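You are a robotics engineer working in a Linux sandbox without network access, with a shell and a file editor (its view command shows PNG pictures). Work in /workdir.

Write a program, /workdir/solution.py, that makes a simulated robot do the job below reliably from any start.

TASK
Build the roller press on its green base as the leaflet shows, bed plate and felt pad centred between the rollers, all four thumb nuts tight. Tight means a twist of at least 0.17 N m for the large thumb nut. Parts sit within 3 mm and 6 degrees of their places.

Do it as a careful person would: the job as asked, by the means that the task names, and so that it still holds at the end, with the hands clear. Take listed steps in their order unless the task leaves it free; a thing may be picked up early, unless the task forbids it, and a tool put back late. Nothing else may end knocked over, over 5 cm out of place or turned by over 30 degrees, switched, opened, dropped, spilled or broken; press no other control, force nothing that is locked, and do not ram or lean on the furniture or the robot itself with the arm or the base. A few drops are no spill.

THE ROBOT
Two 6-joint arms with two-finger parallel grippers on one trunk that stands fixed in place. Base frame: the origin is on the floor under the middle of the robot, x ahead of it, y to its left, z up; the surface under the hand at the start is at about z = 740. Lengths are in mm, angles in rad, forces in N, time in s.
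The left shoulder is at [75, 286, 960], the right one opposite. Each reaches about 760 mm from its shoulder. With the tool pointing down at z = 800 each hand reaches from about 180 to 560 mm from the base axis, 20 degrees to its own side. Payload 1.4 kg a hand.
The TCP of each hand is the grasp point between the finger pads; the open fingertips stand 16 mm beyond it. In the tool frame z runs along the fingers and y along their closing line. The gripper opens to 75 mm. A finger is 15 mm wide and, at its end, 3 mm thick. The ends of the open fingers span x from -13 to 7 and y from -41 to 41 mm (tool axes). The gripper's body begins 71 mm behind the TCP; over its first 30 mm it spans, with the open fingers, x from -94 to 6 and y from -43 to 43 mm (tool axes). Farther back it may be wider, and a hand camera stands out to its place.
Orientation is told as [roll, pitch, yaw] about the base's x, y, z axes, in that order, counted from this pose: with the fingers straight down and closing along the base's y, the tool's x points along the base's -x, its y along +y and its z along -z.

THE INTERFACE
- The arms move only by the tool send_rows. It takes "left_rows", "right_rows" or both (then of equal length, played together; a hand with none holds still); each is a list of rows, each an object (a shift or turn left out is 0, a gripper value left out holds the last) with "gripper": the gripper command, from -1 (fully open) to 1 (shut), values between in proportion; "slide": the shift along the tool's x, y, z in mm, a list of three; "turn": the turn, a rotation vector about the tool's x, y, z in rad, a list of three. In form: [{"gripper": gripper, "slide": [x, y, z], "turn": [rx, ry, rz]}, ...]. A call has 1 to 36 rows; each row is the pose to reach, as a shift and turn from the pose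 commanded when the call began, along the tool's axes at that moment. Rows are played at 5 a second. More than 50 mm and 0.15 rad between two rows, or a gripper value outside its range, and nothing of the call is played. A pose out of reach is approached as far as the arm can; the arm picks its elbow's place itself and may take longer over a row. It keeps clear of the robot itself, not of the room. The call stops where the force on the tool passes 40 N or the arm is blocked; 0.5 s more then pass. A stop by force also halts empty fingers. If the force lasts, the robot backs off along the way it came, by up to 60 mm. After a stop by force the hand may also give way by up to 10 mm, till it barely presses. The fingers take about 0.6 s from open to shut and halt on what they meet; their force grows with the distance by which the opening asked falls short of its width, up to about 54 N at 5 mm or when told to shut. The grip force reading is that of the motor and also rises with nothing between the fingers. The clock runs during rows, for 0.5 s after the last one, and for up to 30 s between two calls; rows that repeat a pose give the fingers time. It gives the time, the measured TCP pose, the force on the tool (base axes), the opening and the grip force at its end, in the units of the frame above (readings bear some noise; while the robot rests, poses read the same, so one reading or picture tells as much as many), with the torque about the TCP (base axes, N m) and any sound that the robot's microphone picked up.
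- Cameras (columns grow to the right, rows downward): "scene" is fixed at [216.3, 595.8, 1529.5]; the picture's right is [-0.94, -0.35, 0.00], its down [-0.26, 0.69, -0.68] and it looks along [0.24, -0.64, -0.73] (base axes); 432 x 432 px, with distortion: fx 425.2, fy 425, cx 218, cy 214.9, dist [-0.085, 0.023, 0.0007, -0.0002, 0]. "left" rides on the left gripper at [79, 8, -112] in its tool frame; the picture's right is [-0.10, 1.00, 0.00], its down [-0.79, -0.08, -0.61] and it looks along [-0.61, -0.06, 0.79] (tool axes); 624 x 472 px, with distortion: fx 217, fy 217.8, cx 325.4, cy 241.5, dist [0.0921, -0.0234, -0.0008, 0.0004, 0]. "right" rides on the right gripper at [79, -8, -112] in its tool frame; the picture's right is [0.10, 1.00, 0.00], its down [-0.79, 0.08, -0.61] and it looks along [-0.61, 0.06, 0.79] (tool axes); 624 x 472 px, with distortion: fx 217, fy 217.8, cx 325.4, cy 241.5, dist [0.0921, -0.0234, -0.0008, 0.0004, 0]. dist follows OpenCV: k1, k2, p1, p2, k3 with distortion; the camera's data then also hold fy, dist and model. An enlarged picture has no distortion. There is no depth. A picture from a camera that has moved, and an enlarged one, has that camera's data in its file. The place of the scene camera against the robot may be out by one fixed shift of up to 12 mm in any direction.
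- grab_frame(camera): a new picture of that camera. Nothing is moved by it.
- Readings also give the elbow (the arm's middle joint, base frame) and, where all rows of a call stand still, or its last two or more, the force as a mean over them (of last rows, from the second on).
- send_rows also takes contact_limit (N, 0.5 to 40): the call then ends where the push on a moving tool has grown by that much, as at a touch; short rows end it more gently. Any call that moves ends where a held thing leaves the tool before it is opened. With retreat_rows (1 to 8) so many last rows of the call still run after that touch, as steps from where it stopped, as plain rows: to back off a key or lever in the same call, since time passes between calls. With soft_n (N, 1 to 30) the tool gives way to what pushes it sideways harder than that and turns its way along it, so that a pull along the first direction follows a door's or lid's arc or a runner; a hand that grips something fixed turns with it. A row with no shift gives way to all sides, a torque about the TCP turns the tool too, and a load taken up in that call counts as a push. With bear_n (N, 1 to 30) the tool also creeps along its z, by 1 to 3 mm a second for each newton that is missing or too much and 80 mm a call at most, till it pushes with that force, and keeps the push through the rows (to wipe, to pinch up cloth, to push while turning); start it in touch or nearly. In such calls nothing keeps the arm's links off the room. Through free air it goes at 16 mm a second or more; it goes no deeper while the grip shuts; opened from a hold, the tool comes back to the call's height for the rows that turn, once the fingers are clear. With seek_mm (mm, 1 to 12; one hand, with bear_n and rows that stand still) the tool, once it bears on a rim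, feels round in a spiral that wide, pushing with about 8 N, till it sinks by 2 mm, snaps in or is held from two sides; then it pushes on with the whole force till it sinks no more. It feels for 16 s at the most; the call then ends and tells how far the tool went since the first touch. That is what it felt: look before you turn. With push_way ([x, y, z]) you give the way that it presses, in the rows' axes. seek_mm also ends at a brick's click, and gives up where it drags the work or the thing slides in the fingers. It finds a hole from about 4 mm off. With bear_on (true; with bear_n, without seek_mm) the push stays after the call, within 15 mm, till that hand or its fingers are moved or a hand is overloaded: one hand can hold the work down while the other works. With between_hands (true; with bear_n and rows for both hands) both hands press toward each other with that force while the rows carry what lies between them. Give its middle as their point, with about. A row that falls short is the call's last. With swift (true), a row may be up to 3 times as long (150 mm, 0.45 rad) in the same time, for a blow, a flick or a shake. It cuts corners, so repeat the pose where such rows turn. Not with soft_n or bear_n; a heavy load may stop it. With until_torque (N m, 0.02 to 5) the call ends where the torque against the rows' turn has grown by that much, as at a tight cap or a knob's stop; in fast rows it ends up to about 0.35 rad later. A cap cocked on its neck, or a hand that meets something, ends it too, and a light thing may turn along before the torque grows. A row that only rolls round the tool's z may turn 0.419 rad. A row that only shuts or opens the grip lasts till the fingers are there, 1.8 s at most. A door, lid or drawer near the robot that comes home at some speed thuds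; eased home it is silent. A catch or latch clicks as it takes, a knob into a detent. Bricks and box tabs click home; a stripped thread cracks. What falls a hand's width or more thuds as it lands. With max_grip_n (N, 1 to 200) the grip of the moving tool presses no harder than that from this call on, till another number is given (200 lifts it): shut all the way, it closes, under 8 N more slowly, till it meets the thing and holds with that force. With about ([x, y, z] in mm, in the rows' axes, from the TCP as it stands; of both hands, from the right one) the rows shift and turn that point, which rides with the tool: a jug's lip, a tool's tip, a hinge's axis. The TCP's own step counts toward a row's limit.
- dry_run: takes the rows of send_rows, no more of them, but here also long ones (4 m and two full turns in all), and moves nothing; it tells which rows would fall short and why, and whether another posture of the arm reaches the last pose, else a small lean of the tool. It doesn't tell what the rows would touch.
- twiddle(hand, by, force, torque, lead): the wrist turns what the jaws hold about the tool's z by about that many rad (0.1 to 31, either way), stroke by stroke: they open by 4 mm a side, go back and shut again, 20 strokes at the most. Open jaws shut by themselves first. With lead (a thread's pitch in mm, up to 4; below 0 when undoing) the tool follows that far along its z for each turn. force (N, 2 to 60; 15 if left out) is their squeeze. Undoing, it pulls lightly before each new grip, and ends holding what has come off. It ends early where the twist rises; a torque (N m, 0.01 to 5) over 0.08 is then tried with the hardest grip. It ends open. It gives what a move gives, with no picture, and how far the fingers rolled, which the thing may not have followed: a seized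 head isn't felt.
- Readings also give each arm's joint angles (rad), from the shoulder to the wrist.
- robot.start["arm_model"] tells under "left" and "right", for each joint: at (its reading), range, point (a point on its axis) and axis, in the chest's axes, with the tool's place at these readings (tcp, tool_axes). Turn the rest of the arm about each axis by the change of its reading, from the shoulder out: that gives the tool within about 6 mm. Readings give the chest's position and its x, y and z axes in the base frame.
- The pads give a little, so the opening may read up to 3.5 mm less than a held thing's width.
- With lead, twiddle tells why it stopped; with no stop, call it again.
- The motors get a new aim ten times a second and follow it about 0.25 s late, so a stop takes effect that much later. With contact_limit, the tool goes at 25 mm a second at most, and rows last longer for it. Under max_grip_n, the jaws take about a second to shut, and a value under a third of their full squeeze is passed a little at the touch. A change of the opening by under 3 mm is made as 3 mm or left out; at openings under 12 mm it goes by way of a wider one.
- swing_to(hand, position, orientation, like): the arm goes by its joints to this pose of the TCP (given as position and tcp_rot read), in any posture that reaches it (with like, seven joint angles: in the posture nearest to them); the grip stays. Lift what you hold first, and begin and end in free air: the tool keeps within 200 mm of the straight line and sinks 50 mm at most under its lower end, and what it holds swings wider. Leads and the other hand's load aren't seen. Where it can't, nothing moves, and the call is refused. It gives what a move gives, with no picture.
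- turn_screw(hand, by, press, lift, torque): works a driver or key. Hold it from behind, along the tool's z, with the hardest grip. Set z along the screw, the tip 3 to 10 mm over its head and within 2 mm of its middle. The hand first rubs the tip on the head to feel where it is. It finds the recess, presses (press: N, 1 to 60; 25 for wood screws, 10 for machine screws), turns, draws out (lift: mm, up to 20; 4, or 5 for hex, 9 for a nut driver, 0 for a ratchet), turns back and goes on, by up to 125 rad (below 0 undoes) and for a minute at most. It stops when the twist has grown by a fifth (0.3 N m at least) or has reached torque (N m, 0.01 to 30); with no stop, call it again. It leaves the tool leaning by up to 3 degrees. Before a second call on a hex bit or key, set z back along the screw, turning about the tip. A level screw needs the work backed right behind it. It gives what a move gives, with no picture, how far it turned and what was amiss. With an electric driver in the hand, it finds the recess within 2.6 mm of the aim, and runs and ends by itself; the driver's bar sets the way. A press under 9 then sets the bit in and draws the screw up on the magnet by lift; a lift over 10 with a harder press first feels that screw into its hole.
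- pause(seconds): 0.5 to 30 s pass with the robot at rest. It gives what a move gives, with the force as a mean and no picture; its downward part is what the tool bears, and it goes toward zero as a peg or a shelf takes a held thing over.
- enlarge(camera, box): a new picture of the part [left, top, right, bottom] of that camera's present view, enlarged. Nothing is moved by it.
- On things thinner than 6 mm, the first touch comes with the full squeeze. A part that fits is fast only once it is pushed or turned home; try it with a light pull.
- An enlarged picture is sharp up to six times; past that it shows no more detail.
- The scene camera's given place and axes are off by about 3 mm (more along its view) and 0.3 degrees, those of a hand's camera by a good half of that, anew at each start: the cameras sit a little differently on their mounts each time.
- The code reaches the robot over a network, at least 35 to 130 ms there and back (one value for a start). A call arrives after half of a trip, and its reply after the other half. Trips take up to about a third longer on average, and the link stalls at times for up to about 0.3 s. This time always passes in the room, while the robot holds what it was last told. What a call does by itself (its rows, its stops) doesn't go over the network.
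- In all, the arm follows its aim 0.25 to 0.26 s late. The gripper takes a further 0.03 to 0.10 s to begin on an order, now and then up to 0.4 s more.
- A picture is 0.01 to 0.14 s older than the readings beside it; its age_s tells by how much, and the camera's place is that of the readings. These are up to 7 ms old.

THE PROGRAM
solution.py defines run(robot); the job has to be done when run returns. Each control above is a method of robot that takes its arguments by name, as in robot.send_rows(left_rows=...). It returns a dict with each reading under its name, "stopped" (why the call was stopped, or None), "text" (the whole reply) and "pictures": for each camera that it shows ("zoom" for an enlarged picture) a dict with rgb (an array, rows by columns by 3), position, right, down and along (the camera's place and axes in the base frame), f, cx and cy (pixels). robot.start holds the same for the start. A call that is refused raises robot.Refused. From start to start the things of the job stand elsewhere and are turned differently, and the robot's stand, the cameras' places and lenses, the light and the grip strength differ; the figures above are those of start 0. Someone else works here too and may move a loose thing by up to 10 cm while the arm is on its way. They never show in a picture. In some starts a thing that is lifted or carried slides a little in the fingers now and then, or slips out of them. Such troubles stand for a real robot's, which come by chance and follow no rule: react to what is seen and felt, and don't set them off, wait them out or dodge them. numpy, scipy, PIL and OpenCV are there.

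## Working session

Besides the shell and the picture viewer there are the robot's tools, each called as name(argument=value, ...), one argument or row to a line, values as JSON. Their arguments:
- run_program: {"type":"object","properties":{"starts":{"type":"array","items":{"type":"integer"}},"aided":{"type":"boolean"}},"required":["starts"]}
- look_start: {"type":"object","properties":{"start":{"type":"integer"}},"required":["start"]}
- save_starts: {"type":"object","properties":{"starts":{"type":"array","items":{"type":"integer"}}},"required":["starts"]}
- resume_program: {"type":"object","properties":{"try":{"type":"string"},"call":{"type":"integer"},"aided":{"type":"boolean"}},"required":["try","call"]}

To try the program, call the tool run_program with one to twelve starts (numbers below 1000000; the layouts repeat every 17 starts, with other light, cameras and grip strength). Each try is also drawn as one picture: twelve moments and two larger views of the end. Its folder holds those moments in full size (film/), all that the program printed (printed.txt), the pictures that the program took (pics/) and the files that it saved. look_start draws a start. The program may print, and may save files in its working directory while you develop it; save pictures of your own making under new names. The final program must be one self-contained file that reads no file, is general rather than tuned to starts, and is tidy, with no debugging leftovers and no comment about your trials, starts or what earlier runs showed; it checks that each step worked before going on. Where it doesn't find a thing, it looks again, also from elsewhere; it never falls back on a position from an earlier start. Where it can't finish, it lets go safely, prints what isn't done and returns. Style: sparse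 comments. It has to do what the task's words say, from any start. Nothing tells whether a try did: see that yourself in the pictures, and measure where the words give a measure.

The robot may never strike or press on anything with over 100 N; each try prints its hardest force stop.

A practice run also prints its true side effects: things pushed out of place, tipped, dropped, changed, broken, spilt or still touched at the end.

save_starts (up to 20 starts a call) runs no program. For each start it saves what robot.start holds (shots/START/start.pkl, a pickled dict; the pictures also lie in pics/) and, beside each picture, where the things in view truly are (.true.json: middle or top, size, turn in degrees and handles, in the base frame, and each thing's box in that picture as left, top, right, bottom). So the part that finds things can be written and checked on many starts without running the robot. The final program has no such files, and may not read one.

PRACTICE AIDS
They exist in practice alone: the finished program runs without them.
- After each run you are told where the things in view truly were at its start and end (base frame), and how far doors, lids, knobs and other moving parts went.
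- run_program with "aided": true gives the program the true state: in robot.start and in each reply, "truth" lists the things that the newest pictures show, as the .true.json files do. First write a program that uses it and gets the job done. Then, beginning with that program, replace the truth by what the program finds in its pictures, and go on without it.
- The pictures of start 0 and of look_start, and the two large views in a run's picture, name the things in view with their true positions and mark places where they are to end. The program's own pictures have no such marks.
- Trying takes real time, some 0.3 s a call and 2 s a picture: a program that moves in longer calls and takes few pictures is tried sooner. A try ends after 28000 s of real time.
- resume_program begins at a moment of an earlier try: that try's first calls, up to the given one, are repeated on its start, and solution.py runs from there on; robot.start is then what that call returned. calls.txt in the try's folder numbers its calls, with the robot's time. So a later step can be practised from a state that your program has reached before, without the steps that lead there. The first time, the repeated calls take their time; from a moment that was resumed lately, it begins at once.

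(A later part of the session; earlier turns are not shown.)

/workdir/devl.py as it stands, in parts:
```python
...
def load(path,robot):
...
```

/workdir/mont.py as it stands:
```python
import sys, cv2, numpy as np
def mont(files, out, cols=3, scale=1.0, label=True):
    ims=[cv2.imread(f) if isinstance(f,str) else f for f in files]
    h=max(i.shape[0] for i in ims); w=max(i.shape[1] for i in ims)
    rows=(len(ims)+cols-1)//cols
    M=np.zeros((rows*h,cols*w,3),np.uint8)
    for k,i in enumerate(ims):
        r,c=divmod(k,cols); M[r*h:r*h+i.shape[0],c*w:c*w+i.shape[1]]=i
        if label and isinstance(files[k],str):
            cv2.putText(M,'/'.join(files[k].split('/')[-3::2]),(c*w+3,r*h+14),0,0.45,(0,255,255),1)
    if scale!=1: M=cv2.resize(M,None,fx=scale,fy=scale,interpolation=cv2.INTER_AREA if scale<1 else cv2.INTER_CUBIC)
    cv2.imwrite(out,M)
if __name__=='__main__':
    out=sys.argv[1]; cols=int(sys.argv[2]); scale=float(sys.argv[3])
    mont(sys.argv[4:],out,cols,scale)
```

```bash
cd /workdir; ./lg '042_start5' 3 | grep -v "calib\|blob\|look" | grep -A14 -m1 "STEP deliver press" | cut -c1-170; grep "FOUND press\|FOUND hard" runs/042_start[0357]/log.txt; ./lg '042_start3' 3 | grep -A22 -m1 "STEP deliver hard" | cut -c1-170; python - <<'E'
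import pickle,glob,sys
sys.path.insert(0,'/workdir')
for s in (5,3):
    L=[]
    for f in sorted(glob.glob(f'/workdir/runs/042_start{s}/dbg/*.pkl')):
        d=pickle.load(open(f,'rb')); L.append((f[-7:-4],d[1][:9],d[4]))
    print(s,L[-22:])
E
```

```text
STEP deliver press bed plate 432.5
 plan 8.32 [523.9 -181.4 758.8] r w56/75 51°/1.27>50°/1.66 d0
   refit 0.51 0.37 [-0.7 -1.4 1.8] [0.006 0.012 0.004]
 TROUBLE the press bed plate is not where it was
STEP deliver press bed plate 442.3
  swing right False [1.1 2 0 3.1 0.1 -1.4]
  swing left False [0.9 -1.8 3.6 0.1 0.2 0.9]
 plan 1000000.0 [643.1 228.4 744.5] 
 TROUBLE no way to take the press bed plate
STEP deliver press bed plate 514.4
 plan 1000000.0 [643.1 228.4 744.5] 
 TROUBLE no way to take the press bed plate
STEP deliver press bed plate 521.9
 plan 1000000.0 [643.1 228.4 744.5] 
 TROUBLE no way to take the press bed plate
runs/042_start0/log.txt: FOUND hard felt pad [ 532. -243.  756.] 0 True 1.00 (array([ 1., -1., -3.]), 0)
runs/042_start0/log.txt: FOUND press bed plate [ 625. -267.  758.] 1 True 0.68 (array([ 1., -0., -3.]), 0)
runs/042_start3/log.txt: FOUND press bed plate [ 579. -135.  760.] 1 True 0.99 (array([ 4., -1., -1.]), 0)
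runs/042_start3/log.txt: FOUND hard felt pad [ 487. -109.  758.] 0 True 1.01 (array([ 3., -2., -1.]), 0)
runs/042_start5/log.txt: FOUND press bed plate [ 524. -181.  759.] 1 True 0.97 (array([ 1., -1., -2.]), 0)
runs/042_start5/log.txt: FOUND hard felt pad [ 431. -155.  757.] 1 True 0.98 (array([ 0.,  0., -2.]), 0)
STEP deliver hard felt pad 568.1
 plan 10.47 [486.8 -108.7 758.2] r w54/75 50°/1.63>50°/1.35 d10
   refit 0.8 0.72 [-2.8 2.7 0.4] [0.002 0.005 0.001]
   gripped 53.4 10.3 [1 0.5 0.4] [0.002 -0.008 0.006]
   held 0.85 [0.1 -0.2 0.5] [0.009 0.005 -0.004] 53.4
   held 0.94 [0.059 0.054 0.049] [-0.01 0.004 0.003] 53.4
   base 0.75 [-1.3 -0.4 -0.1] [-0 -0 -0.002]
   seated -1.55 [-0.288 0.032] [1 -27 -1 2 -14 10]
   base 0.7 [-1.1 0.1 1] [-0.003 0.004 0.001]
   measure 0.8 103.81 [-2.3 -1.4 -0] [-0 0 0.026]
STEP centre 610.1
   base 0.74 [-0.6 -1 0.2] [-0.003 -0.001 -0.002]
   measure 0.48 119.05 [-1.7 1 -0] [0 0 -0.008]
  sheet [-1.7 1 65] -0.01
   measure 0.68 122.79 [0.015 -0.081 -0.002] [0 0 0.001]
  sheet [-1.4 0.4 59] -0.01
 adjust 1.89 l w54/75 0°/1.61>0°/1.61 @[462 138 814]
   base 0.73 [-0.7 -0.5 -0.2] [-0.001 -0.001 -0.001]
   gripped 55.7 [-0.7 -0.1 -0.4] [0.002 -0.022 -0.002]
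   gripped 53.8 [1 -0.4 -0] [-0 0.007 0.001]
   moved [-0.1 -0.4 0.2] [0.001 0.002 -0.001]
   base 0.76 [-1.2 -0.6 0.4] [-0.003 0 0]
   measure 0.41 131.15 [-0.6 1 0] [-0 -0 -0.003]
5 [('002', 'green pre', 'base'), ('003', 'green pre', 'base'), ('004', 'green pre', 'base'), ('005', 'black sad', 'refit'), ('006', 'black sad', 'held'), ('007', 'black sad', 'held'), ('008', 'green pre', 'base'), ('009', 'green pre', 'base'), ('010', 'black sad', 'verify'), ('011', 'black sad', 'refit'), ('012', 'black sad', 'held'), ('013', 'black sad', 'held'), ('014', 'green pre', 'base'), ('015', 'green pre', 'base'), ('016', 'black sad', 'verify'), ('017', 'drive rol', 'refit'), ('018', 'drive rol', 'held'), ('019', 'drive rol', 'held'), ('020', 'green pre', 'base'), ('021', 'green pre', 'base'), ('022', 'drive rol', 'verify'), ('023', 'press bed', 'refit')]
3 [('032', 'press bed', 'verify'), ('033', 'green pre', 'base'), ('034', 'green pre', 'base'), ('035', 'press bed', 'verify'), ('036', 'hard felt', 'refit'), ('037', 'hard felt', 'held'), ('038', 'hard felt', 'held'), ('039', 'green pre', 'base'), ('040', 'green pre', 'base'), ('041', 'hard felt', 'verify'), ('042', 'green pre', 'base'), ('043', 'hard felt', 'verify'), ('044', 'press bed', 'verify'), ('045', 'green pre', 'base'), ('046', 'green pre', 'base'), ('047', 'hard felt', 'verify'), ('048', 'green pre', 'base'), ('049', 'hard felt', 'verify'), ('050', 'green pre', 'base'), ('051', 'hard felt', 'verify'), ('052', 'green pre', 'base'), ('053', 'hard felt', 'verify')]
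```

```bash
cd /workdir; python mont.py tmp/m.jpg 2 1.0 runs/042_start5/dbg/023.jpg runs/042_start3/dbg/04[37].jpg runs/042_start3/dbg/051.jpg; grep -A28 "press bed plate 442" runs/042_start5/log.txt | cut -c1-150
```

```text
STEP deliver press bed plate 442.3
  look [ 523.9 -181.4  749. ] False ['press b'] 1
  swing right False [ 1.1  2.   0.   3.1  0.1 -1.4]
    blob [618. -42.] 247 ['press b'] 0.30 press bed plate
  look [501.  -13.3 749. ] False ['press b'] 1
    blob [615.  84.] 283 ['press b'] 0.46 press bed plate
  look [633.9  65.9 748.8] True ['press b'] 1
  swing left False [ 0.9 -1.8  3.6  0.1  0.2  0.9]
    blob [612.   2.] 367 ['press b'] -0.31 press bed plate
    blob [629.  67.] 300 ['press b'] 0.35 press bed plate
  look [633.9  65.9 748.8] True ['press b'] 1
    blob [614.   9.] 356 ['press b'] -0.30 press bed plate
    blob [629.  66.] 300 ['press b'] 0.47 press bed plate
  look [604.6 100.6 750.1] True ['press b'] 1
    blob [611.   9.] 217 ['press b'] 0.45 press bed plate
    blob [623. 181.] 138 ['press b'] 0.48 press bed plate
    blob [602. 101.] 300 ['press b'] 0.48 press bed plate
  look [605.8 172.6 743.4] True ['press b'] 1
    blob [606. 173.] 300 ['press b'] 0.48 press bed plate
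  look [605.8 172.6 743.4] True ['press b'] 1
    blob [618.  71.] 283 ['press b'] 0.45 press bed plate
    blob [605. 172.] 300 ['press b'] 0.48 press bed plate
  look [605.8 249.8 751.2] True ['press b'] 1
    blob [625. 151.] 171 ['press b'] 0.44 press bed plate
    blob [628. 272.] 108 ['press b'] 0.42 press bed plate
    blob [606. 250.] 300 ['press b'] 0.48 press bed plate
  look [605.8 249.8 751.2] True ['press b'] 1
    blob [626. 155.] 320 ['press b'] 0.37 press bed plate
    blob [606. 250.] 300 ['press b'] 0.48 press bed plate
```

View /workdir/tmp/m.jpg

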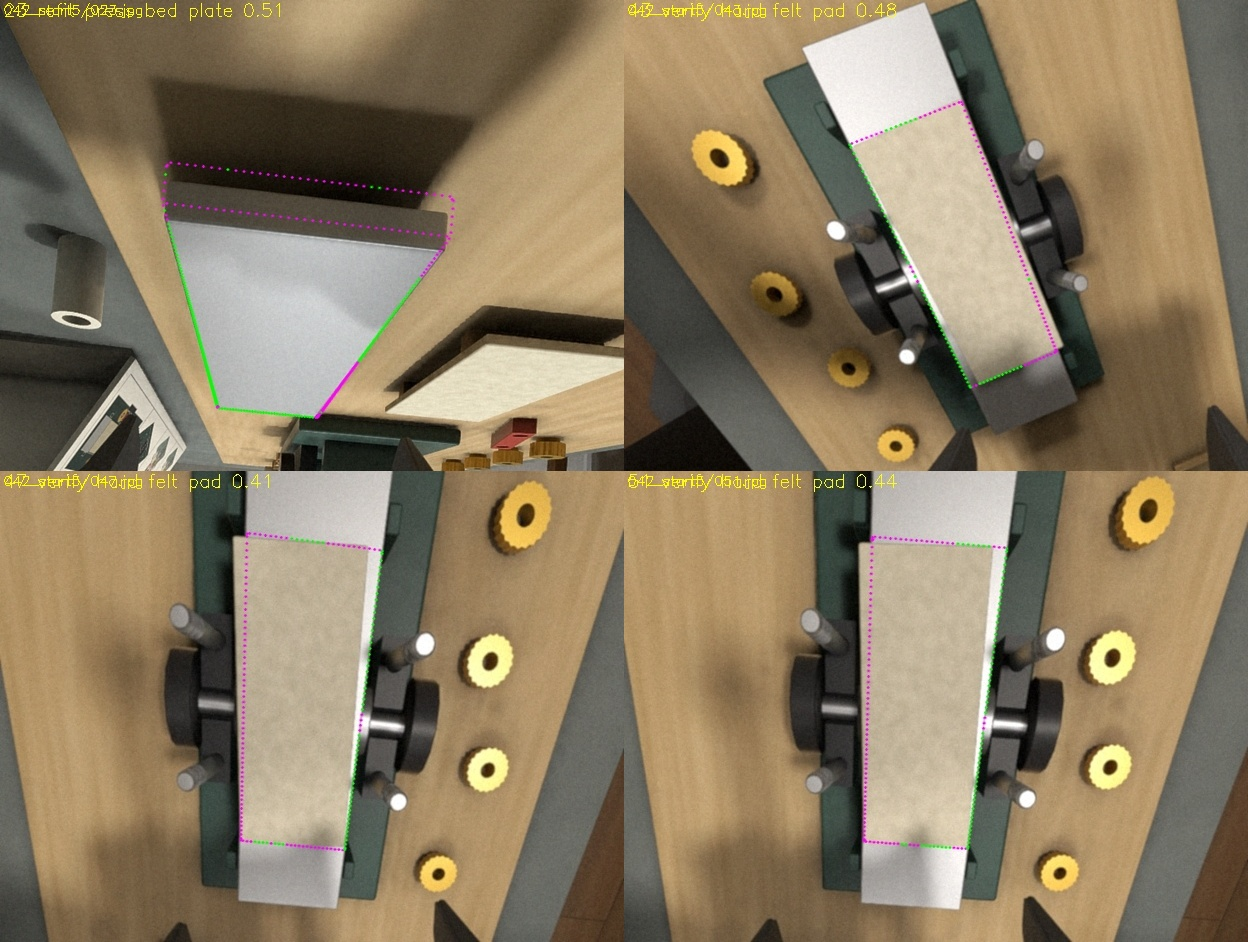

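```bash
cd /workdir; f(){ echo "== $1"; grep -v "  align\|  step\|blob\|FOUND\|calib\|swing\|CHECKP" runs/042_start$1/log.txt | grep -B$3 -A$4 -m1 "$2" | cut -c1-130; }; f 1 "drive roller is not" 3 7; f 14 "brass saddle is not" 3 7; f 13 "nut is not" 3 7; f 10 "slipped" 6 8; f 1 "does not go" 30 3
```

```text
== 1
STEP deliver drive roller 622.0
 plan 5.05 [521.1 245.2 771.6] l w30/54 10°/1.32>22°/1.85 d6
   refit 0.29 0.24 [11.3  1.   0.7] [-0.     0.016 -0.042]
 TROUBLE the drive roller is not where it was
STEP deliver drive roller 629.1
  look [521.1 245.2 749. ] False ['drive r'] 1
  look [467.  -40.8 749. ] False ['drive r'] 1
  look [277.  -40.8 749. ] False ['drive r'] 1
  look [ 277.  -260.8  749. ] False ['drive r'] 1
  look [ 447.  -260.8  749. ] False ['drive r'] 1
  look [467.  159.2 749. ] False ['drive r'] 1
== 14
STEP deliver brass saddle 819.8
 plan 1.78 [335.3 461.1 754.9] l w14/38 31°/2.47>30°/1.64 d0
   refit 0.17 0.0 [-2.4 -1.8 -0.8] [ 0.025  0.109 -0.194]
 TROUBLE the brass saddle is not where it was
STEP deliver brass saddle 829.6
  look [335.3 461.1 749. ] False ['brass s'] 1
 plan 1.94 [429.3 474.5 759.8] l w14/38 20°/1.13>20°/1.56 d0
   refit 0.9 0.84 [-2.6 -1.5  0.6] [ 0.004 -0.005 -0.005]
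   gripped 13.8 57.1 [-0.3  1.1  0.3] [-0.012 -0.011  0.003]
   held 0.91 [ 0.048 -0.068  0.134] [ 0.008  0.012 -0.006] 13.8
   held 0.78 [-0.013  0.043  0.046] [ 0.004  0.005 -0.004] 13.8
== 13
 site [-50. -15.]
 plan 1.1 [349.  174.5 755.9] l w23/47 0°/1.98>0°/2.31 @[325. 300. 756.]
   refit 0.07 0.0 [ -9.1 -10.5  -0. ] [ 0. -0. -0.]
 TROUBLE the large thumb nut is not where it was
STEP draw_near  269.8
  look [349.  174.5 749. ] False ['large t'] 1
 site [-50. -15.]
 plan 1.65 [394.6 119.8 755.9] l w23/47 20°/1.31>20°/2.40 @[325. 300. 756.]
   refit 0.87 0.76 [-0.6  1.3 -0.1] [-0.    -0.001 -0.042]
   gripped 22.8 51.9 [ 1.5 -0.4 -0.3] [0.001 0.001 0.003]
   held 0.87 [ 0.9  0.  -0.8] [ 0.001 -0.073  0.   ] 22.8
== 10
     TRUTH centre [ 1.  1. 59.] 0.0 0
STEP deliver red bar 1201.8
 plan 8.85 [ 385.  -128.   752.7] r w14/38 1°/1.87>0°/1.79 @[ 355. -120.  754.]; l w14/38 10°/1.18>10°/1.32 d3
   refit 0.95 0.87 [-0.4 -0.3  0.1] [ 0.003 -0.012 -0.007]
   gripped 13.2 59.9 [-0.1 -0.3 -1.2] [ 0.005 -0.003  0.001]
  STOPPED stopped in row 6 (right hand): the held thing left the tool; the comma [ 0.6  0.5  1.8  0.7 -0.  -1.3] []
 TROUBLE the red bar slipped out of the fingers
STEP deliver red bar 1223.9
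  look [ 382.6 -128.4  749. ] False ['red bar'] 1
 plan 7.8 [ 389.  -126.5  753.7] l w14/38 20°/1.17>20°/1.22 d3
   refit 0.94 0.82 [-1.5  0.4 -0.7] [-0.004  0.     0.002]
   gripped 13.2 60.5 [ 3.1  0.9 -0.5] [ 0.004  0.012 -0.009]
   held 0.86 [0.1 0.5 0.1] [ 0.002 -0.004 -0.001] 13.2
   held 0.8 [ 0.038  0.051 -0.002] [ 0.001 -0.     0.001] 13.2
   base 0.83 [-1.2 -1.  -0.3] [-0.     0.002 -0.002]
== 1
   held 0.82 [ 0.024 -0.1   -0.02 ] [-0.    -0.002  0.   ] 22.8
   base 0.87 [ 1.2  1.4 -0.1] [ 0.    -0.003 -0.002]
     TRUTH aligned [ 26.  42. 107.] 60.0 0
   entered 14.5 -2.3 [-4.3 11.8]
   WIGGLED 7.31 [-7.6 14.5]
   held 0.88 [ 0.8  0.1 -0.9] [ 0.001 -0.092 -0.   ] 22.8
   base 0.86 [ 1.1  1.7 -0.6] [ 0.    -0.003 -0.002]
     TRUTH aligned [ 26.  42. 107.] 60.0 0
   entered 13.48 -3.49 [-1.  10.4]
   WIGGLED 1.86 [-1.3 12.3]
   held 0.91 [ 0.3  0.  -0.5] [ 0.001 -0.034  0.   ] 22.8
   base 0.8 [ 2.2  3.  -0.3] [-0.002 -0.001  0.001]
     TRUTH aligned [ 26.  42. 107.] 60.0 0
   entered 8.83 -1.02 [-3.5  5. ]
   WIGGLED 5.03 [-4.7 10.6]
   held 0.93 [-0.149 -0.011 -0.004] [-0.     0.001  0.   ] 22.8
   base 0.83 [ 2.   2.6 -0.2] [-0.003 -0.002  0.002]
     TRUTH aligned [ 26.  42. 107.] 60.0 0
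   entered 9.31 -1.61 [-1.1  4.3]
   WIGGLED 4.79 [-5.  11.2]
   held 0.93 [-0.083  0.027  0.007] [-0.     0.001 -0.   ] 22.8
   base 0.81 [ 2.5  3.4 -0.4] [-0.002 -0.001  0.002]
     TRUTH aligned [ 26.  42. 107.] 60.0 0
   entered 3.81 -2.02 [1.1 4. ]
   WIGGLED 0.39 [-0.2 10.8]
   held 0.94 [-0.046  0.041  0.015] [ 0.     0.001 -0.   ] 22.8
   base 0.8 [ 2.5  3.3 -0.2] [-0.002 -0.001  0.002]
     TRUTH aligned [ 26.  42. 107.] 60.0 0
   entered 1.7 -2.1 [-2.7 -2.6]
   WIGGLED -2.05 [-3.  7.]
 TROUBLE the large thumb nut does not go to its seat
STEP deliver large thumb nut 2122.9
 plan 1.48 [ 366.1 -121.1  756. ] r w23/47 20°/1.51>20°/1.19 d7
   refit 0.9 0.88 [-0.9  0.4 -0.1] [-0.001  0.     0.035]
```

```bash
cd /workdir; grep -v "blob\|FOUND\|calib\|swing\|CHECKP" runs/042_start1/log.txt | grep -B200 -m1 "does not go" | grep -A48 -m1 "STEP deliver large" | cut -c1-150 | tail -42; python - <<'E'
import pickle,glob,sys
sys.path.insert(0,'/workdir')
for s,k in ((1,'drive'),(14,'brass'),(13,'large')):
    L=[]
    for f in sorted(glob.glob(f'/workdir/runs/042_start{s}/dbg/*.pkl')):
        d=pickle.load(open(f,'rb'))
        if d[1].startswith(k) and d[4]=='refit': L.append(f[-7:-4])
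    print(s,L[:3])
E
```

```text
      align [ 2.   7.9 -3.   8.9 -4.2 -7.6] 5.5 [ -4.  -1.  43. -22.  23.  16.] [-8. -4.  9. -7.  5.  4.]
         step [-9.4 14.6  0.  18.1  0.   0. ]
      align [  1.    4.   -3.  -11.8  12.4  -0.9] 3.0 [-10.  19.  16.   7.   1.  -1.] [-10.  -5.   9. -12.   5.   4.]
         step [  0.  -22.7  52.7 -46.9   9.4   0. ]
      align [ 1.4  5.7  1.3  9.  -4.1 -2.4] 3.9 [ -2. -25.  29. -12.  28.  -1.] [-10.  -9.  14. -13.   5.   4.]
         step [-6.7  0.   0.  21.6  0.   0. ]
      align [ 1.2  4.2 -1.5  0.9  3.2 -1.4] 2.9 [-12.  -0.   9.  13.   0.   1.] [-10.  -9.  14. -11.   5.   4.]
         step [ 0.   9.5  0.   9.5 10.1  5.6]
      align [ 1.1  5.  -4.3 -8.5  4.3 -8.4] 3.7 [-4. 24. 14.  6. 21. 21.] [-10.  -7.  14. -16.   7.   4.]
         step [-6.8 14.6  0.   4.7  0.   5.9]
      align [ 4.2  6.6 -3.4 -6.1  2.  -0.5] 5.3 [-9. 24. 20. 10.  0. 17.] [-11.  -5.  14. -16.   7.   4.]
         step [  0.  -25.8  64.6 -44.8   3.8   0. ]
      align [ 0.9  5.1  0.9  4.9 -2.5 -3.6] 3.5 [ -4. -28.  32. -13.  26.   0.] [-11. -10.  20. -19.   7.   4.]
         step [-7.1  0.   0.  17.9  0.   0. ]
      align [ 1.5  2.5 -1.3 -4.4  1.4  0.7] 2.0 [-9. -1.  1. 13. -3.  0.] [-12. -10.  25. -18.   7.   4.]
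      align [ -1.   -5.6   0.9 -15.6   5.5  -9.1] 3.0 [  4.  25.  14.  -7. -12. -12.] [-15.  -9.  25. -14.  12.   6.]
         step [-14.4   0.    0.    9.5   0.    0. ]
      align [ 0.2  1.1  0.2 -9.8 -8.1  8.9] 0.7 [-5. -3.  6.  6. -1. -2.] [-14.  -9.  25. -17.  12.   6.]
   gripped 22.8 56.4 [ 0.1 -0.6 -0.1] [-0.012 -0.006  0.004]
   held 0.81 [-0.8 -0.1 -0.6] [ 0.    -0.002  0.   ] 22.8
   held 0.82 [ 0.024 -0.1   -0.02 ] [-0.    -0.002  0.   ] 22.8
   base 0.87 [ 1.2  1.4 -0.1] [ 0.    -0.003 -0.002]
      align [ -1.1  -8.8 -14.6 -23.5  21.6 -18.4] 8.3 [ -2.   2.  59. -28.  22.  20.] [ 0.  0.  3. -7.  0.  0.]
         step [-12.8  30.4   0.   17.    0.  -42.9]
      align [ -0.3  -3.7  -4.8  -3.6   2.8 -57.3] 3.4 [-10.  15.  43. -16.  -1.  -9.] [-2. -5.  3. -7.  0.  4.]
         step [  0.    9.1   0.    0.   16.9 -42.1]
      align [  -2.3   -6.6   -7.6  -11.6   28.5 -103. ] 6.4 [ -4.  18.  44. -18.  22. -11.] [-2. -9.  3. -7.  3.  5.]
      align [ -1.7  -5.3  -5.9 -17.1   5.1 -10.6] 12.6 [ -8. -28.  52. -22. -13.  16.] [ -3. -14.   9. -13.   8.   8.]
         step [  0.    7.6   0.   15.   19.2 -16.6]
      align [ -1.8  -4.1  -9.7  -1.5  15.7 -30.5] 10.8 [ -4.  22.  38. -10.  17. -11.] [ -3. -15.   9. -13.   8.   9.]
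         step [  0.   20.9   0.    0.   12.7 -55.3]
      align [ -4.8  -4.8  -8.1  -2.8  43.1 -80.6] 15.7 [ -2.  23.  36. -11.  16. -14.] [ -3. -15.   9. -13.   8.   8.]
         step [ 0.  15.7  0.  23.6  2.5  0. ]
      align [ -4.5  -3.2 -11.2   8.5  31.3 -83.4] 13.2 [ 1. 23. 41. -8. 18.  3.] [ -3. -14.   9. -13.   8.   8.]
         step [  0.   24.4   0.    8.8  -3.2 -36.1]
      align [  -4.2   -4.8   -9.4    9.6   28.4 -120.2] 14.7 [ -2.  17.  58. -16. -17. -12.] [ -3. -19.   9. -13.   8.   9.]
         step [  0.   18.8   0.   12.9   4.8 -42.5]
      align [  -6.    -5.8  -21.    -5.4   59.6 -166.3] 20.8 [ -1.  40.  46.   2.  16. -10.] [ -3. -19.   9. -18.   7.  11.]
         step [-12.8  52.2   0.   15.6 -36.1 -54.5]
      align [  -4.4   -2.1  -11.6  -20.6   22.2 -197.1] 11.9 [ -6.  30.  20.   8. -17. -14.] [ -2. -13.   9. -21.   7.   9.]
         step [  0.   26.8   0.    9.   -7.2 -13.2]
      align [  -2.6   -4.6   -9.1  -20.4   13.6 -216.3] 12.4 [ -5.  22.  41.  -6. -18. -12.] [ -2. -14.   9. -21.   5.  10.]
1 ['038', '039']
14 ['076', '077', '087']
13 ['002', '003']
```

```bash
cd /workdir; grep -v "blob\|FOUND\|calib\|CHECKP" runs/042_start1/log.txt | grep -B230 -m1 "does not go" | grep -B22 -A8 -m1 "STEP deliver large" | cut -c1-150; grep -h "swing" runs/042_*/log.txt | grep -c True;  grep -h "swing" runs/042_*/log.txt | awk '{m=0; for(i=4;i<=NF;i++){gsub(/[\[\]]/,"",$i); v=$i<0?-$i:$i; if(v+0>m)m=v+0}; print int(m/5)*5}' | sort -n | uniq -c; python mont.py tmp/m.jpg 3 0.7 runs/042_start1/dbg/038.jpg runs/042_start14/dbg/076.jpg runs/042_start13/dbg/002.jpg
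```

```text
   seated 1.49 [-0.4  0. ] [-10.   1.  15. -18. -26. -10.]
     TRUTH released [ 26.  42. 107.] 60.0 0
   base 0.77 [ 2.4  3.9 -0.2] [ 0.002 -0.002  0.003]
   measure 0.81 75.77 [0.1 0.2 0.5] [-0.    -0.011  0.   ]
STEP tighten  1820.2
   base 0.82 [ 0.5  0.  -0.1] [ 0.003  0.001 -0.003]
 strokes left 3.53 0
    stroke 3.53 22.8 [ 1.9  0.4 -0.1] [-0.25, -0.07, 0.06]
    stroke 7.07 23.0 [2.7 1.1 1.3] [-0.25, -0.1, 0.04]
    stroke 10.6 22.6 [2.6 1.  1.6] [-0.17, -0.11, 0.06]
    stroke 14.14 22.6 [1.8 0.2 0.8] [-0.23, -0.05, 0.09]
    stroke 17.67 22.8 [ 1.8  0.2 -0.7] [-0.23, -0.1, 0.07]
    stroke 21.21 22.6 [ 1.2 -0.4 -1.1] [-0.22, -0.08, 0.06]
    stroke 24.74 22.6 [ 0.9 -0.3 -0.9] [-0.27, -0.01, 0.08]
    stroke 28.27 22.8 [ 1.  -0.3 -1.4] [-0.27, -0.11, 0.06]
    stroke 31.81 22.6 [ 1.3 -0.3 -1.4] [-0.25, -0.13, 0.08]
    stroke 35.34 22.6 [ 0.7 -0.5 -2.2] [-0.26, -0.08, 0.05]
  STOPPED stopped in row 13 (left hand): the torque grew by the amount asked; th [-0.9  0.6  1.5  1.   0.   1.4] []
    stroke 38.62 22.6 [-0.9 -0.7 -1.6] [0.15, 0.04, -0.28]
    pull 40 [-0.14, -0.19, 0.33] [ -9.  33. -37.  24.  12. 111.]
    pull 200 [0.1, -0.12, 0.58] [-10.  27. -30.  10.   6. 143.]
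     TRUTH tight [ 26.  42. 107.] 60.0 0
STEP deliver large thumb nut 1963.8
 plan 1.48 [ 399.4 -238.7  756. ] r w23/47 20°/1.49>20°/1.19 d7
  swing left False [2.3 2.7 1.5 1.7 0.5 1.3]
   refit 0.91 0.81 [-3.3 -0.9 -0.1] [ 0.001 -0.001 -0.023]
      align [  2.2  12.1  -4.2  17.8  -4.8 -17. ] 8.4 [-14.  17.  48. -25.  23.  15.] [-5. -4.  3. -7.  0.  2.]
         step [-16.3   0.   28.5   0.    0.    2.5]
      align [ 4.4 10.1 -4.2 20.8 -3.8 -6.3] 7.5 [-11.   2.  40.   1.   3.  16.] [-8. -4.  3. -7.  0.  2.]
         step [  0.    0.   37.  -10.2  17.6  10.2]
      align [ 2.   7.9 -3.   8.9 -4.2 -7.6] 5.5 [ -4.  -1.  43. -22.  23.  16.] [-8. -4.  9. -7.  5.  4.]
1
     81 0
     14 5
      2 10
      2 15
      2 20
     10 25
      1 30
      1 35
      1 45
      1 50
```

View /workdir/tmp/m.jpg

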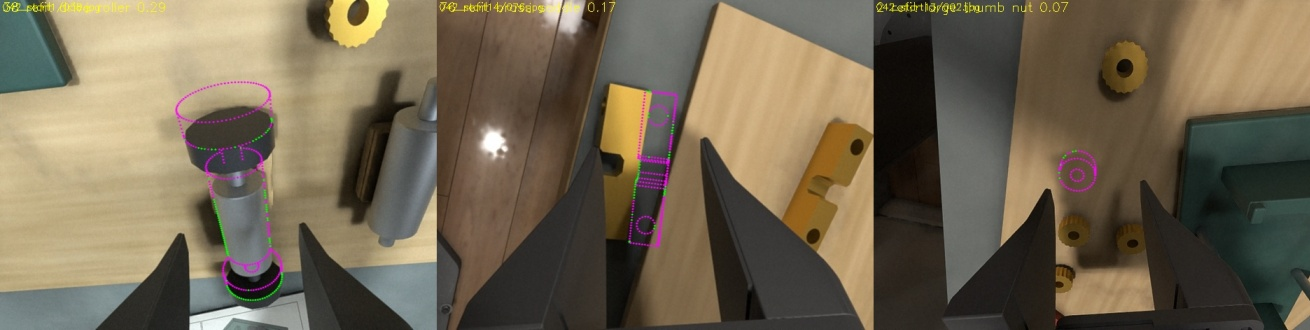

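```bash
cd /workdir; grep -n "swing\|STOPPED\|^STEP\|strokes\|pull" runs/042_start1/log.txt | awk -F: '$1>0' | sed -n '/deliver large/,$p' | head -42 | cut -c1-150; grep "swing.*True" runs/042_*/log.txt
```

```text
818:STEP deliver large thumb nut 1399.5
839:STEP tighten  1429.0
841: strokes left 3.53 8
850:  STOPPED stopped in row 8 (left hand): the torque grew by the amount asked; the [-0.6  0.9  0.9  1.2 -0.  -0.2] []
852:    pull 40 [0.14, -0.05, 0.07] [  7.  18. -23. -12.   7.  78.]
853:  STOPPED stopped in row 4 (left hand): the torque grew by the amount asked; the [-0.6  0.9  1.   1.2 -0.1 -1.2] []
855:    pull 40 [-0.1, -0.22, 0.14] [  1.  17. -24.  -9.  14.  81.]
856:  STOPPED stopped in row 4 (left hand): the torque grew by the amount asked; the [-0.6  0.9  1.   1.2 -0.1 -1.4] []
858:    pull 40 [0.07, -0.01, 0.13] [ -2.  26. -39.   2.  16.  99.]
859:  STOPPED stopped in row 4 (left hand): the torque grew by the amount asked; the [-0.6  0.9  1.   1.2 -0.1 -1.6] []
861:    pull 40 [0.12, 0.05, 0.21] [ -4.  23. -29.  -2.  32.  99.]
862:    pull 200 [0.18, 0.1, 0.23] [ -5.  24. -31.   0.  32. 101.]
863:  STOPPED stopped in row 4 (left hand): the torque grew by the amount asked; the [-0.6  0.9  1.   1.3 -0.1 -1.7] []
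865:    pull 40 [-0.04, 0.11, 0.45] [ -1.  23. -43.  -4.   6. 153.]
868:STEP deliver large thumb nut 1610.2
870:  swing left False [ 0.5  1.3 -0.3  2.1  1.8  0.7]
908:STEP tighten  1654.1
910: strokes left 3.53 8
920:  STOPPED stopped in row 3 (left hand): the torque grew by the amount asked; the [-0.5  0.7  1.3  1.1 -0.1 -1.6] []
922:    pull 40 [0.06, -0.11, 0.8] [  3.  17. -30.  -9.  18. 162.]
925:STEP deliver large thumb nut 1772.3
927:  swing left False [ 0.7  1.5  2.1  0.6 -1.   0.6]
978:STEP tighten  1820.2
980: strokes left 3.53 0
991:  STOPPED stopped in row 13 (left hand): the torque grew by the amount asked; th [-0.9  0.6  1.5  1.   0.   1.4] []
993:    pull 40 [-0.14, -0.19, 0.33] [ -9.  33. -37.  24.  12. 111.]
994:    pull 200 [0.1, -0.12, 0.58] [-10.  27. -30.  10.   6. 143.]
997:STEP deliver large thumb nut 1963.8
999:  swing left False [2.3 2.7 1.5 1.7 0.5 1.3]
1170:STEP deliver large thumb nut 2122.9
1171:  swing right False [ 6.3  4.9  4.1  3.5 -2.9 -6.1]
1223:STEP tighten  2182.4
1224:  swing left False [1.3 0.1 1.5 2.5 2.4 1.3]
1226: strokes left 3.53 0
1237:  STOPPED stopped in row 13 (left hand): the torque grew by the amount asked; th [-0.8  0.5  1.6  1.   0.   1.1] []
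1239:    pull 40 [-0.12, -0.22, 0.29] [ -8.  30. -27.  13. -10. 109.]
1240:    pull 200 [0.06, -0.18, 0.62] [-11.  25. -23.   4.  -4. 144.]
1243:STEP tighten  2325.7
1244:  swing left False [-0.1  1.3  2.7  0.5 -1.9 -0.1]
1246: strokes left 1.05 8
1249:  STOPPED stopped in row 5 (left hand): the torque grew by the amount asked; the [-0.7  0.9  0.9  1.2  0.1  0.3] []
1251:    pull 40 [0.08, 0.06, 0.29] [ -5.  18.   1. -12.  16.  85.]
runs/042_start0/log.txt:  swing right True [0. 0. 2. 2. 0. 0.]
```

```bash
cd /workdir; grep -h SOUND runs/042_*/log.txt | sort | uniq -c | cut -c1-200; grep -h "pull " runs/042_*/log.txt | awk '{gsub(/[\],]/,"",$5); printf "%s:%s ",$2,$5}'; echo; grep -h "TRUTH tight" runs/042_*/log.txt | cut -c17-50 | sort | uniq -c | head -20; cat > st.py <<'E'
import re,glob,sys,collections
T=collections.defaultdict(list)
for f in sorted(glob.glob(f'/workdir/runs/{sys.argv[1]}*/log.txt')):
    cur=None; s=f.split('start')[1].split('/')[0]
    for l in open(f):
        if l.startswith('STEP'):
            w=l.split(); t=float(w[-1])
            if cur: T[cur[0]].append((round(t-cur[1]),cur[2],cur[3],s))
            cur=[' '.join(w[1:-1]),t,0,0]
        elif cur and 'entered' in l: cur[2]+=1
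        elif cur and 'WIGGLED' in l: cur[3]+=1
for k,v in T.items():
    print(k,len(v),'median %ds'%sorted(x[0] for x in v)[len(v)//2],'hard:',[f's{x[3]}:{x[1]}e{x[2]}w' for x in v if x[1]>1 or x[2]])
E
python st.py 042
```

```text
40:0.07 40:0.14 40:0.13 40:0.21 200:0.23 40:0.45 40:0.8 40:0.33 200:0.58 40:0.29 200:0.62 40:0.29 200:0.22 40:0.21 200:0.26 40:0.34 40:0.23 200:0.47 40:0.21 200:0.45 40:0.18 40:0.23 200:0.63 40:0.17 40:0.19 40:0.49 40:0.48 40:0.34 40:0.34 40:0.36 40:0.5 40:0.21 200:0.45 40:0.22 200:0.84 40:0.06 40:0.32 200:0.64 40:0.2 40:0.22 200:0.73 40:0.25 200:0.25 40:0.23 200:0.33 40:0.18 40:0.14 40:0.16 40:0.11 40:0.17 40:0.18 40:0.16 40:0.16 40:0.14 40:0.19 40:0.13 40:0.18 40:0.2 40:0.21 200:0.32 40:0.24 200:0.3 40:0.23 200:0.33 40:0.4 40:0.33 200:0.46 
      4  [ 26.  42. 107.] 180.0 0
      4  [ 26.  42. 107.] 60.0 0
      6  [ 26.3 -41.5 107. ] 136.0 0
      4  [-25.7  42.6 108. ] -33.0 0
      3  [-25.7  42.6 108. ] 254.0 0
find_base 9 median 0s hard: []
calibrate 9 median 86s hard: []
survey 9 median 167s hard: []
draw_near 10 median 48s hard: []
deliver black saddle 29 median 39s hard: ['s0:3e3w', 's1:1e1w', 's1:3e3w', 's15:2e1w', 's3:1e2w', 's5:1e1w', 's6:1e1w']
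deliver drive roller 9 median 57s hard: ['s0:1e1w', 's1:1e1w', 's10:1e1w', 's14:1e1w', 's15:1e2w', 's3:1e1w', 's6:1e1w']
deliver press bed plate 20 median 6s hard: ['s1:1e1w', 's10:1e1w', 's14:1e1w', 's3:1e1w', 's6:2e2w']
centre 19 median 9s hard: []
deliver hard felt pad 6 median 42s hard: []
deliver white spacer 26 median 49s hard: ['s1:4e3w', 's1:1e1w', 's1:2e2w', 's10:1e1w', 's10:1e1w', 's10:1e1w', 's14:1e1w', 's15:6e7w', 's15:2e3w', 's6:1e1w', 's6:3e3w', 's6:1e1w']
deliver brass saddle 11 median 71s hard: ['s1:1e1w', 's1:1e1w', 's10:2e3w', 's10:2e1w', 's14:3e2w', 's14:1e1w', 's15:2e2w', 's15:1e1w', 's6:2e2w', 's6:1e2w']
deliver plain steel roller 5 median 44s hard: ['s1:3e2w', 's15:1e1w']
deliver red bar 25 median 25s hard: ['s1:1e1w', 's1:1e1w', 's15:2e1w', 's6:1e1w']
deliver large thumb nut 13 median 36s hard: ['s1:2e1w', 's1:6e6w', 's1:2e1w']
tighten 24 median 111s hard: []
```

```bash
cd /workdir; grep -v "  align\|  step\|blob\|FOUND\|calib\|CHECKP\|swing" runs/042_start10/log.txt | sed -n '/deliver large/,$p' | grep "STEP\|stroke\|pull\|tight" | awk '/stroke /{printf "%s(%s) ",$2,$NF; next} /pull/{printf "P%s:%s ",$2,$5; next} {print}' | cut -c1-900; ls runs/042_start10/film | tail -3
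```

```text
STEP deliver large thumb nut 1340.9
STEP tighten  1374.5
 strokes left 3.27 8
3.27(0.07]) 6.54(0.07]) 9.82(0.06]) 13.09(0.08]) 16.36(0.08]) 19.63(0.09]) 22.91(0.06]) 26.18(0.09]) 27.75(-0.09]) P40:0.17] 28.14(-0.12]) P40:0.19] 28.54(-0.05]) P40:0.49] STEP deliver large thumb nut 1517.5
STEP tighten  1555.0
 strokes left 3.53 8
3.53(0.08]) 7.07(0.09]) 10.6(0.05]) 14.14(0.04]) 17.67(0.05]) 21.21(0.08]) 24.74(0.07]) 28.27(0.11]) 29.06(-0.07]) P40:0.48]      TRUTH tight [-25.7  42.6 108. ] -33.0 0
STEP deliver large thumb nut 1666.3
STEP tighten  1702.0
 strokes left 3.53 0
3.53(0.07]) 7.07(0.06]) 10.6(0.08]) 14.14(0.06]) 17.67(0.1]) 21.21(0.06]) 24.74(0.09]) 28.27(0.08]) 31.81(0.06]) 35.34(0.1]) 38.88(0.05]) 39.79(-0.24]) P40:0.34]      TRUTH tight [-25.7  42.6 108. ] -33.0 0
STEP deliver large thumb nut 1836.2
STEP tighten  1871.8
 strokes left 3.53 0
3.53(0.09]) 7.07(0.06]) 10.6(0.06]) 14.14(0.07]) 17.67(0.08]) 21.21(0.03]) 24.74(0.07]) 28.27(0.08]) 31.81(0.08]) 35.34(0.09]) 38.88(0.08]) 39.27(-0.14]) P40:0.34]      TRUTH tight [-25.7  42.6 108. ] -33.0 0
STEP tighten  2004.8
 strokes left 3.27 8
29.19(-0.06]) P40:0.36]      TRUTH tight [-25.7  42.6 108. ] -33.0 0
STEP tighten  2031.7
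 strokes left 3.53 8
29.58(-0.08]) P40:0.5]      TRUTH tight [-25.7  42.6 108. ] 254.0 0
STEP tighten  2057.8
 strokes left 1.05 0
40.06(-0.18]) P40:0.21] P200:0.45]      TRUTH tight [-25.7  42.6 108. ] 254.0 0
STEP tighten  2090.6
 strokes left 1.05 1
39.53(-0.22]) P40:0.22] P200:0.84]      TRUTH tight [-25.7  42.6 108. ] 254.0 0
STEP centre  2121.0
09_1532s.png
10_1886s.png
11_2135s.png
```

```bash
cd /workdir; ls runs/042_start10 | head -50 | tr '\n' ' '; ls runs/042_start10/pics | tail -8; ls runs/042_start10/pics | wc -l; cat runs/042_start10/printed.txt | head; f=$(ls runs/042_start10/pics/*.true.json | tail -1); python - "$f" <<'E'
import json,sys,glob
for f in sorted(glob.glob('/workdir/runs/042_start10/pics/*.true.json'))[-3:]:
    d=json.load(open(f)); print(f,[k for k in d])
    for t in d['things']:
        if 'nut' in t['name'] or 'red' in t['name'] or 'brass' in t['name']: print({k:v for k,v in t.items() if k not in('box',)})
E
```

```text
calls.txt dbg film film.png log.txt p.ck pics printed.txt s0calibrate.ck s0d.ck s0find_base.ck s0survey.ck s1.ck s10.ck s11.ck s12.ck s12c.ck s13.ck s14.ck s15.ck s15t.ck s16.ck s16t.ck s17.ck s17t.ck s18.ck s18c.ck s18t.ck s2.ck s3.ck s4.ck s4c.ck s5.ck s5c.ck s6.ck s7.ck s8.ck s9.ck solution.py 989_zoom.json
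989_zoom.png
990_zoom.json
990_zoom.png
993_left.json
993_left.png
999_left.json
999_left.png
568ls: cannot access 'runs/042_start10/pics/*.true.json': No such file or directory
```

```bash
cd /workdir; ls; wc -l src/*.py; cat build.sh; cat solution.py | head -80
```

```text
__pycache__
build.sh
c1.py
c2.py
c3.py
c4.py
c5.py
c6.py
d1.py
d2.py
d3.py
d4.py
d5.py
d6.py
data.py
dev.py
devl.py
full.py
g1.py
g2.py
kin.py
kin2.py
lg
lq
mont.py
off.py
pics
plot.py
press.py
r1.py
res.py
rs
runs
s1.py
s10.py
s2.py
s3.py
s4.py
s5.py
s6.py
s7.py
s8.py
s9.py
shapefit.py
shots
solution.py
src
st.py
start0
t1.py
t2.py
t3.py
t4.py
t5.py
tmp
v1.py
vis.py
   218 src/a_geometry.py
    55 src/b_kinematics.py
   190 src/c_vision.py
   252 src/d_models.py
   333 src/e_arm.py
   289 src/f_planner.py
   171 src/g_finding.py
   643 src/h_builder.py
  2151 total
#!/bin/sh
cat /workdir/src/*.py > /workdir/press.py
import sys; sys.path.insert(0,'/workdir')
from devl import *
@guarded
def run(robot):
    robot=Counter(robot); b=Builder(robot)
    try:
        b.prepare(); report(robot,b); save('p',robot,b)
        b.build(); log('DONE',b.arms[0].reply['clock'])
    except Trouble as t: log('GAVE UP',t)
    b.withdraw(); final(robot,b)
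```

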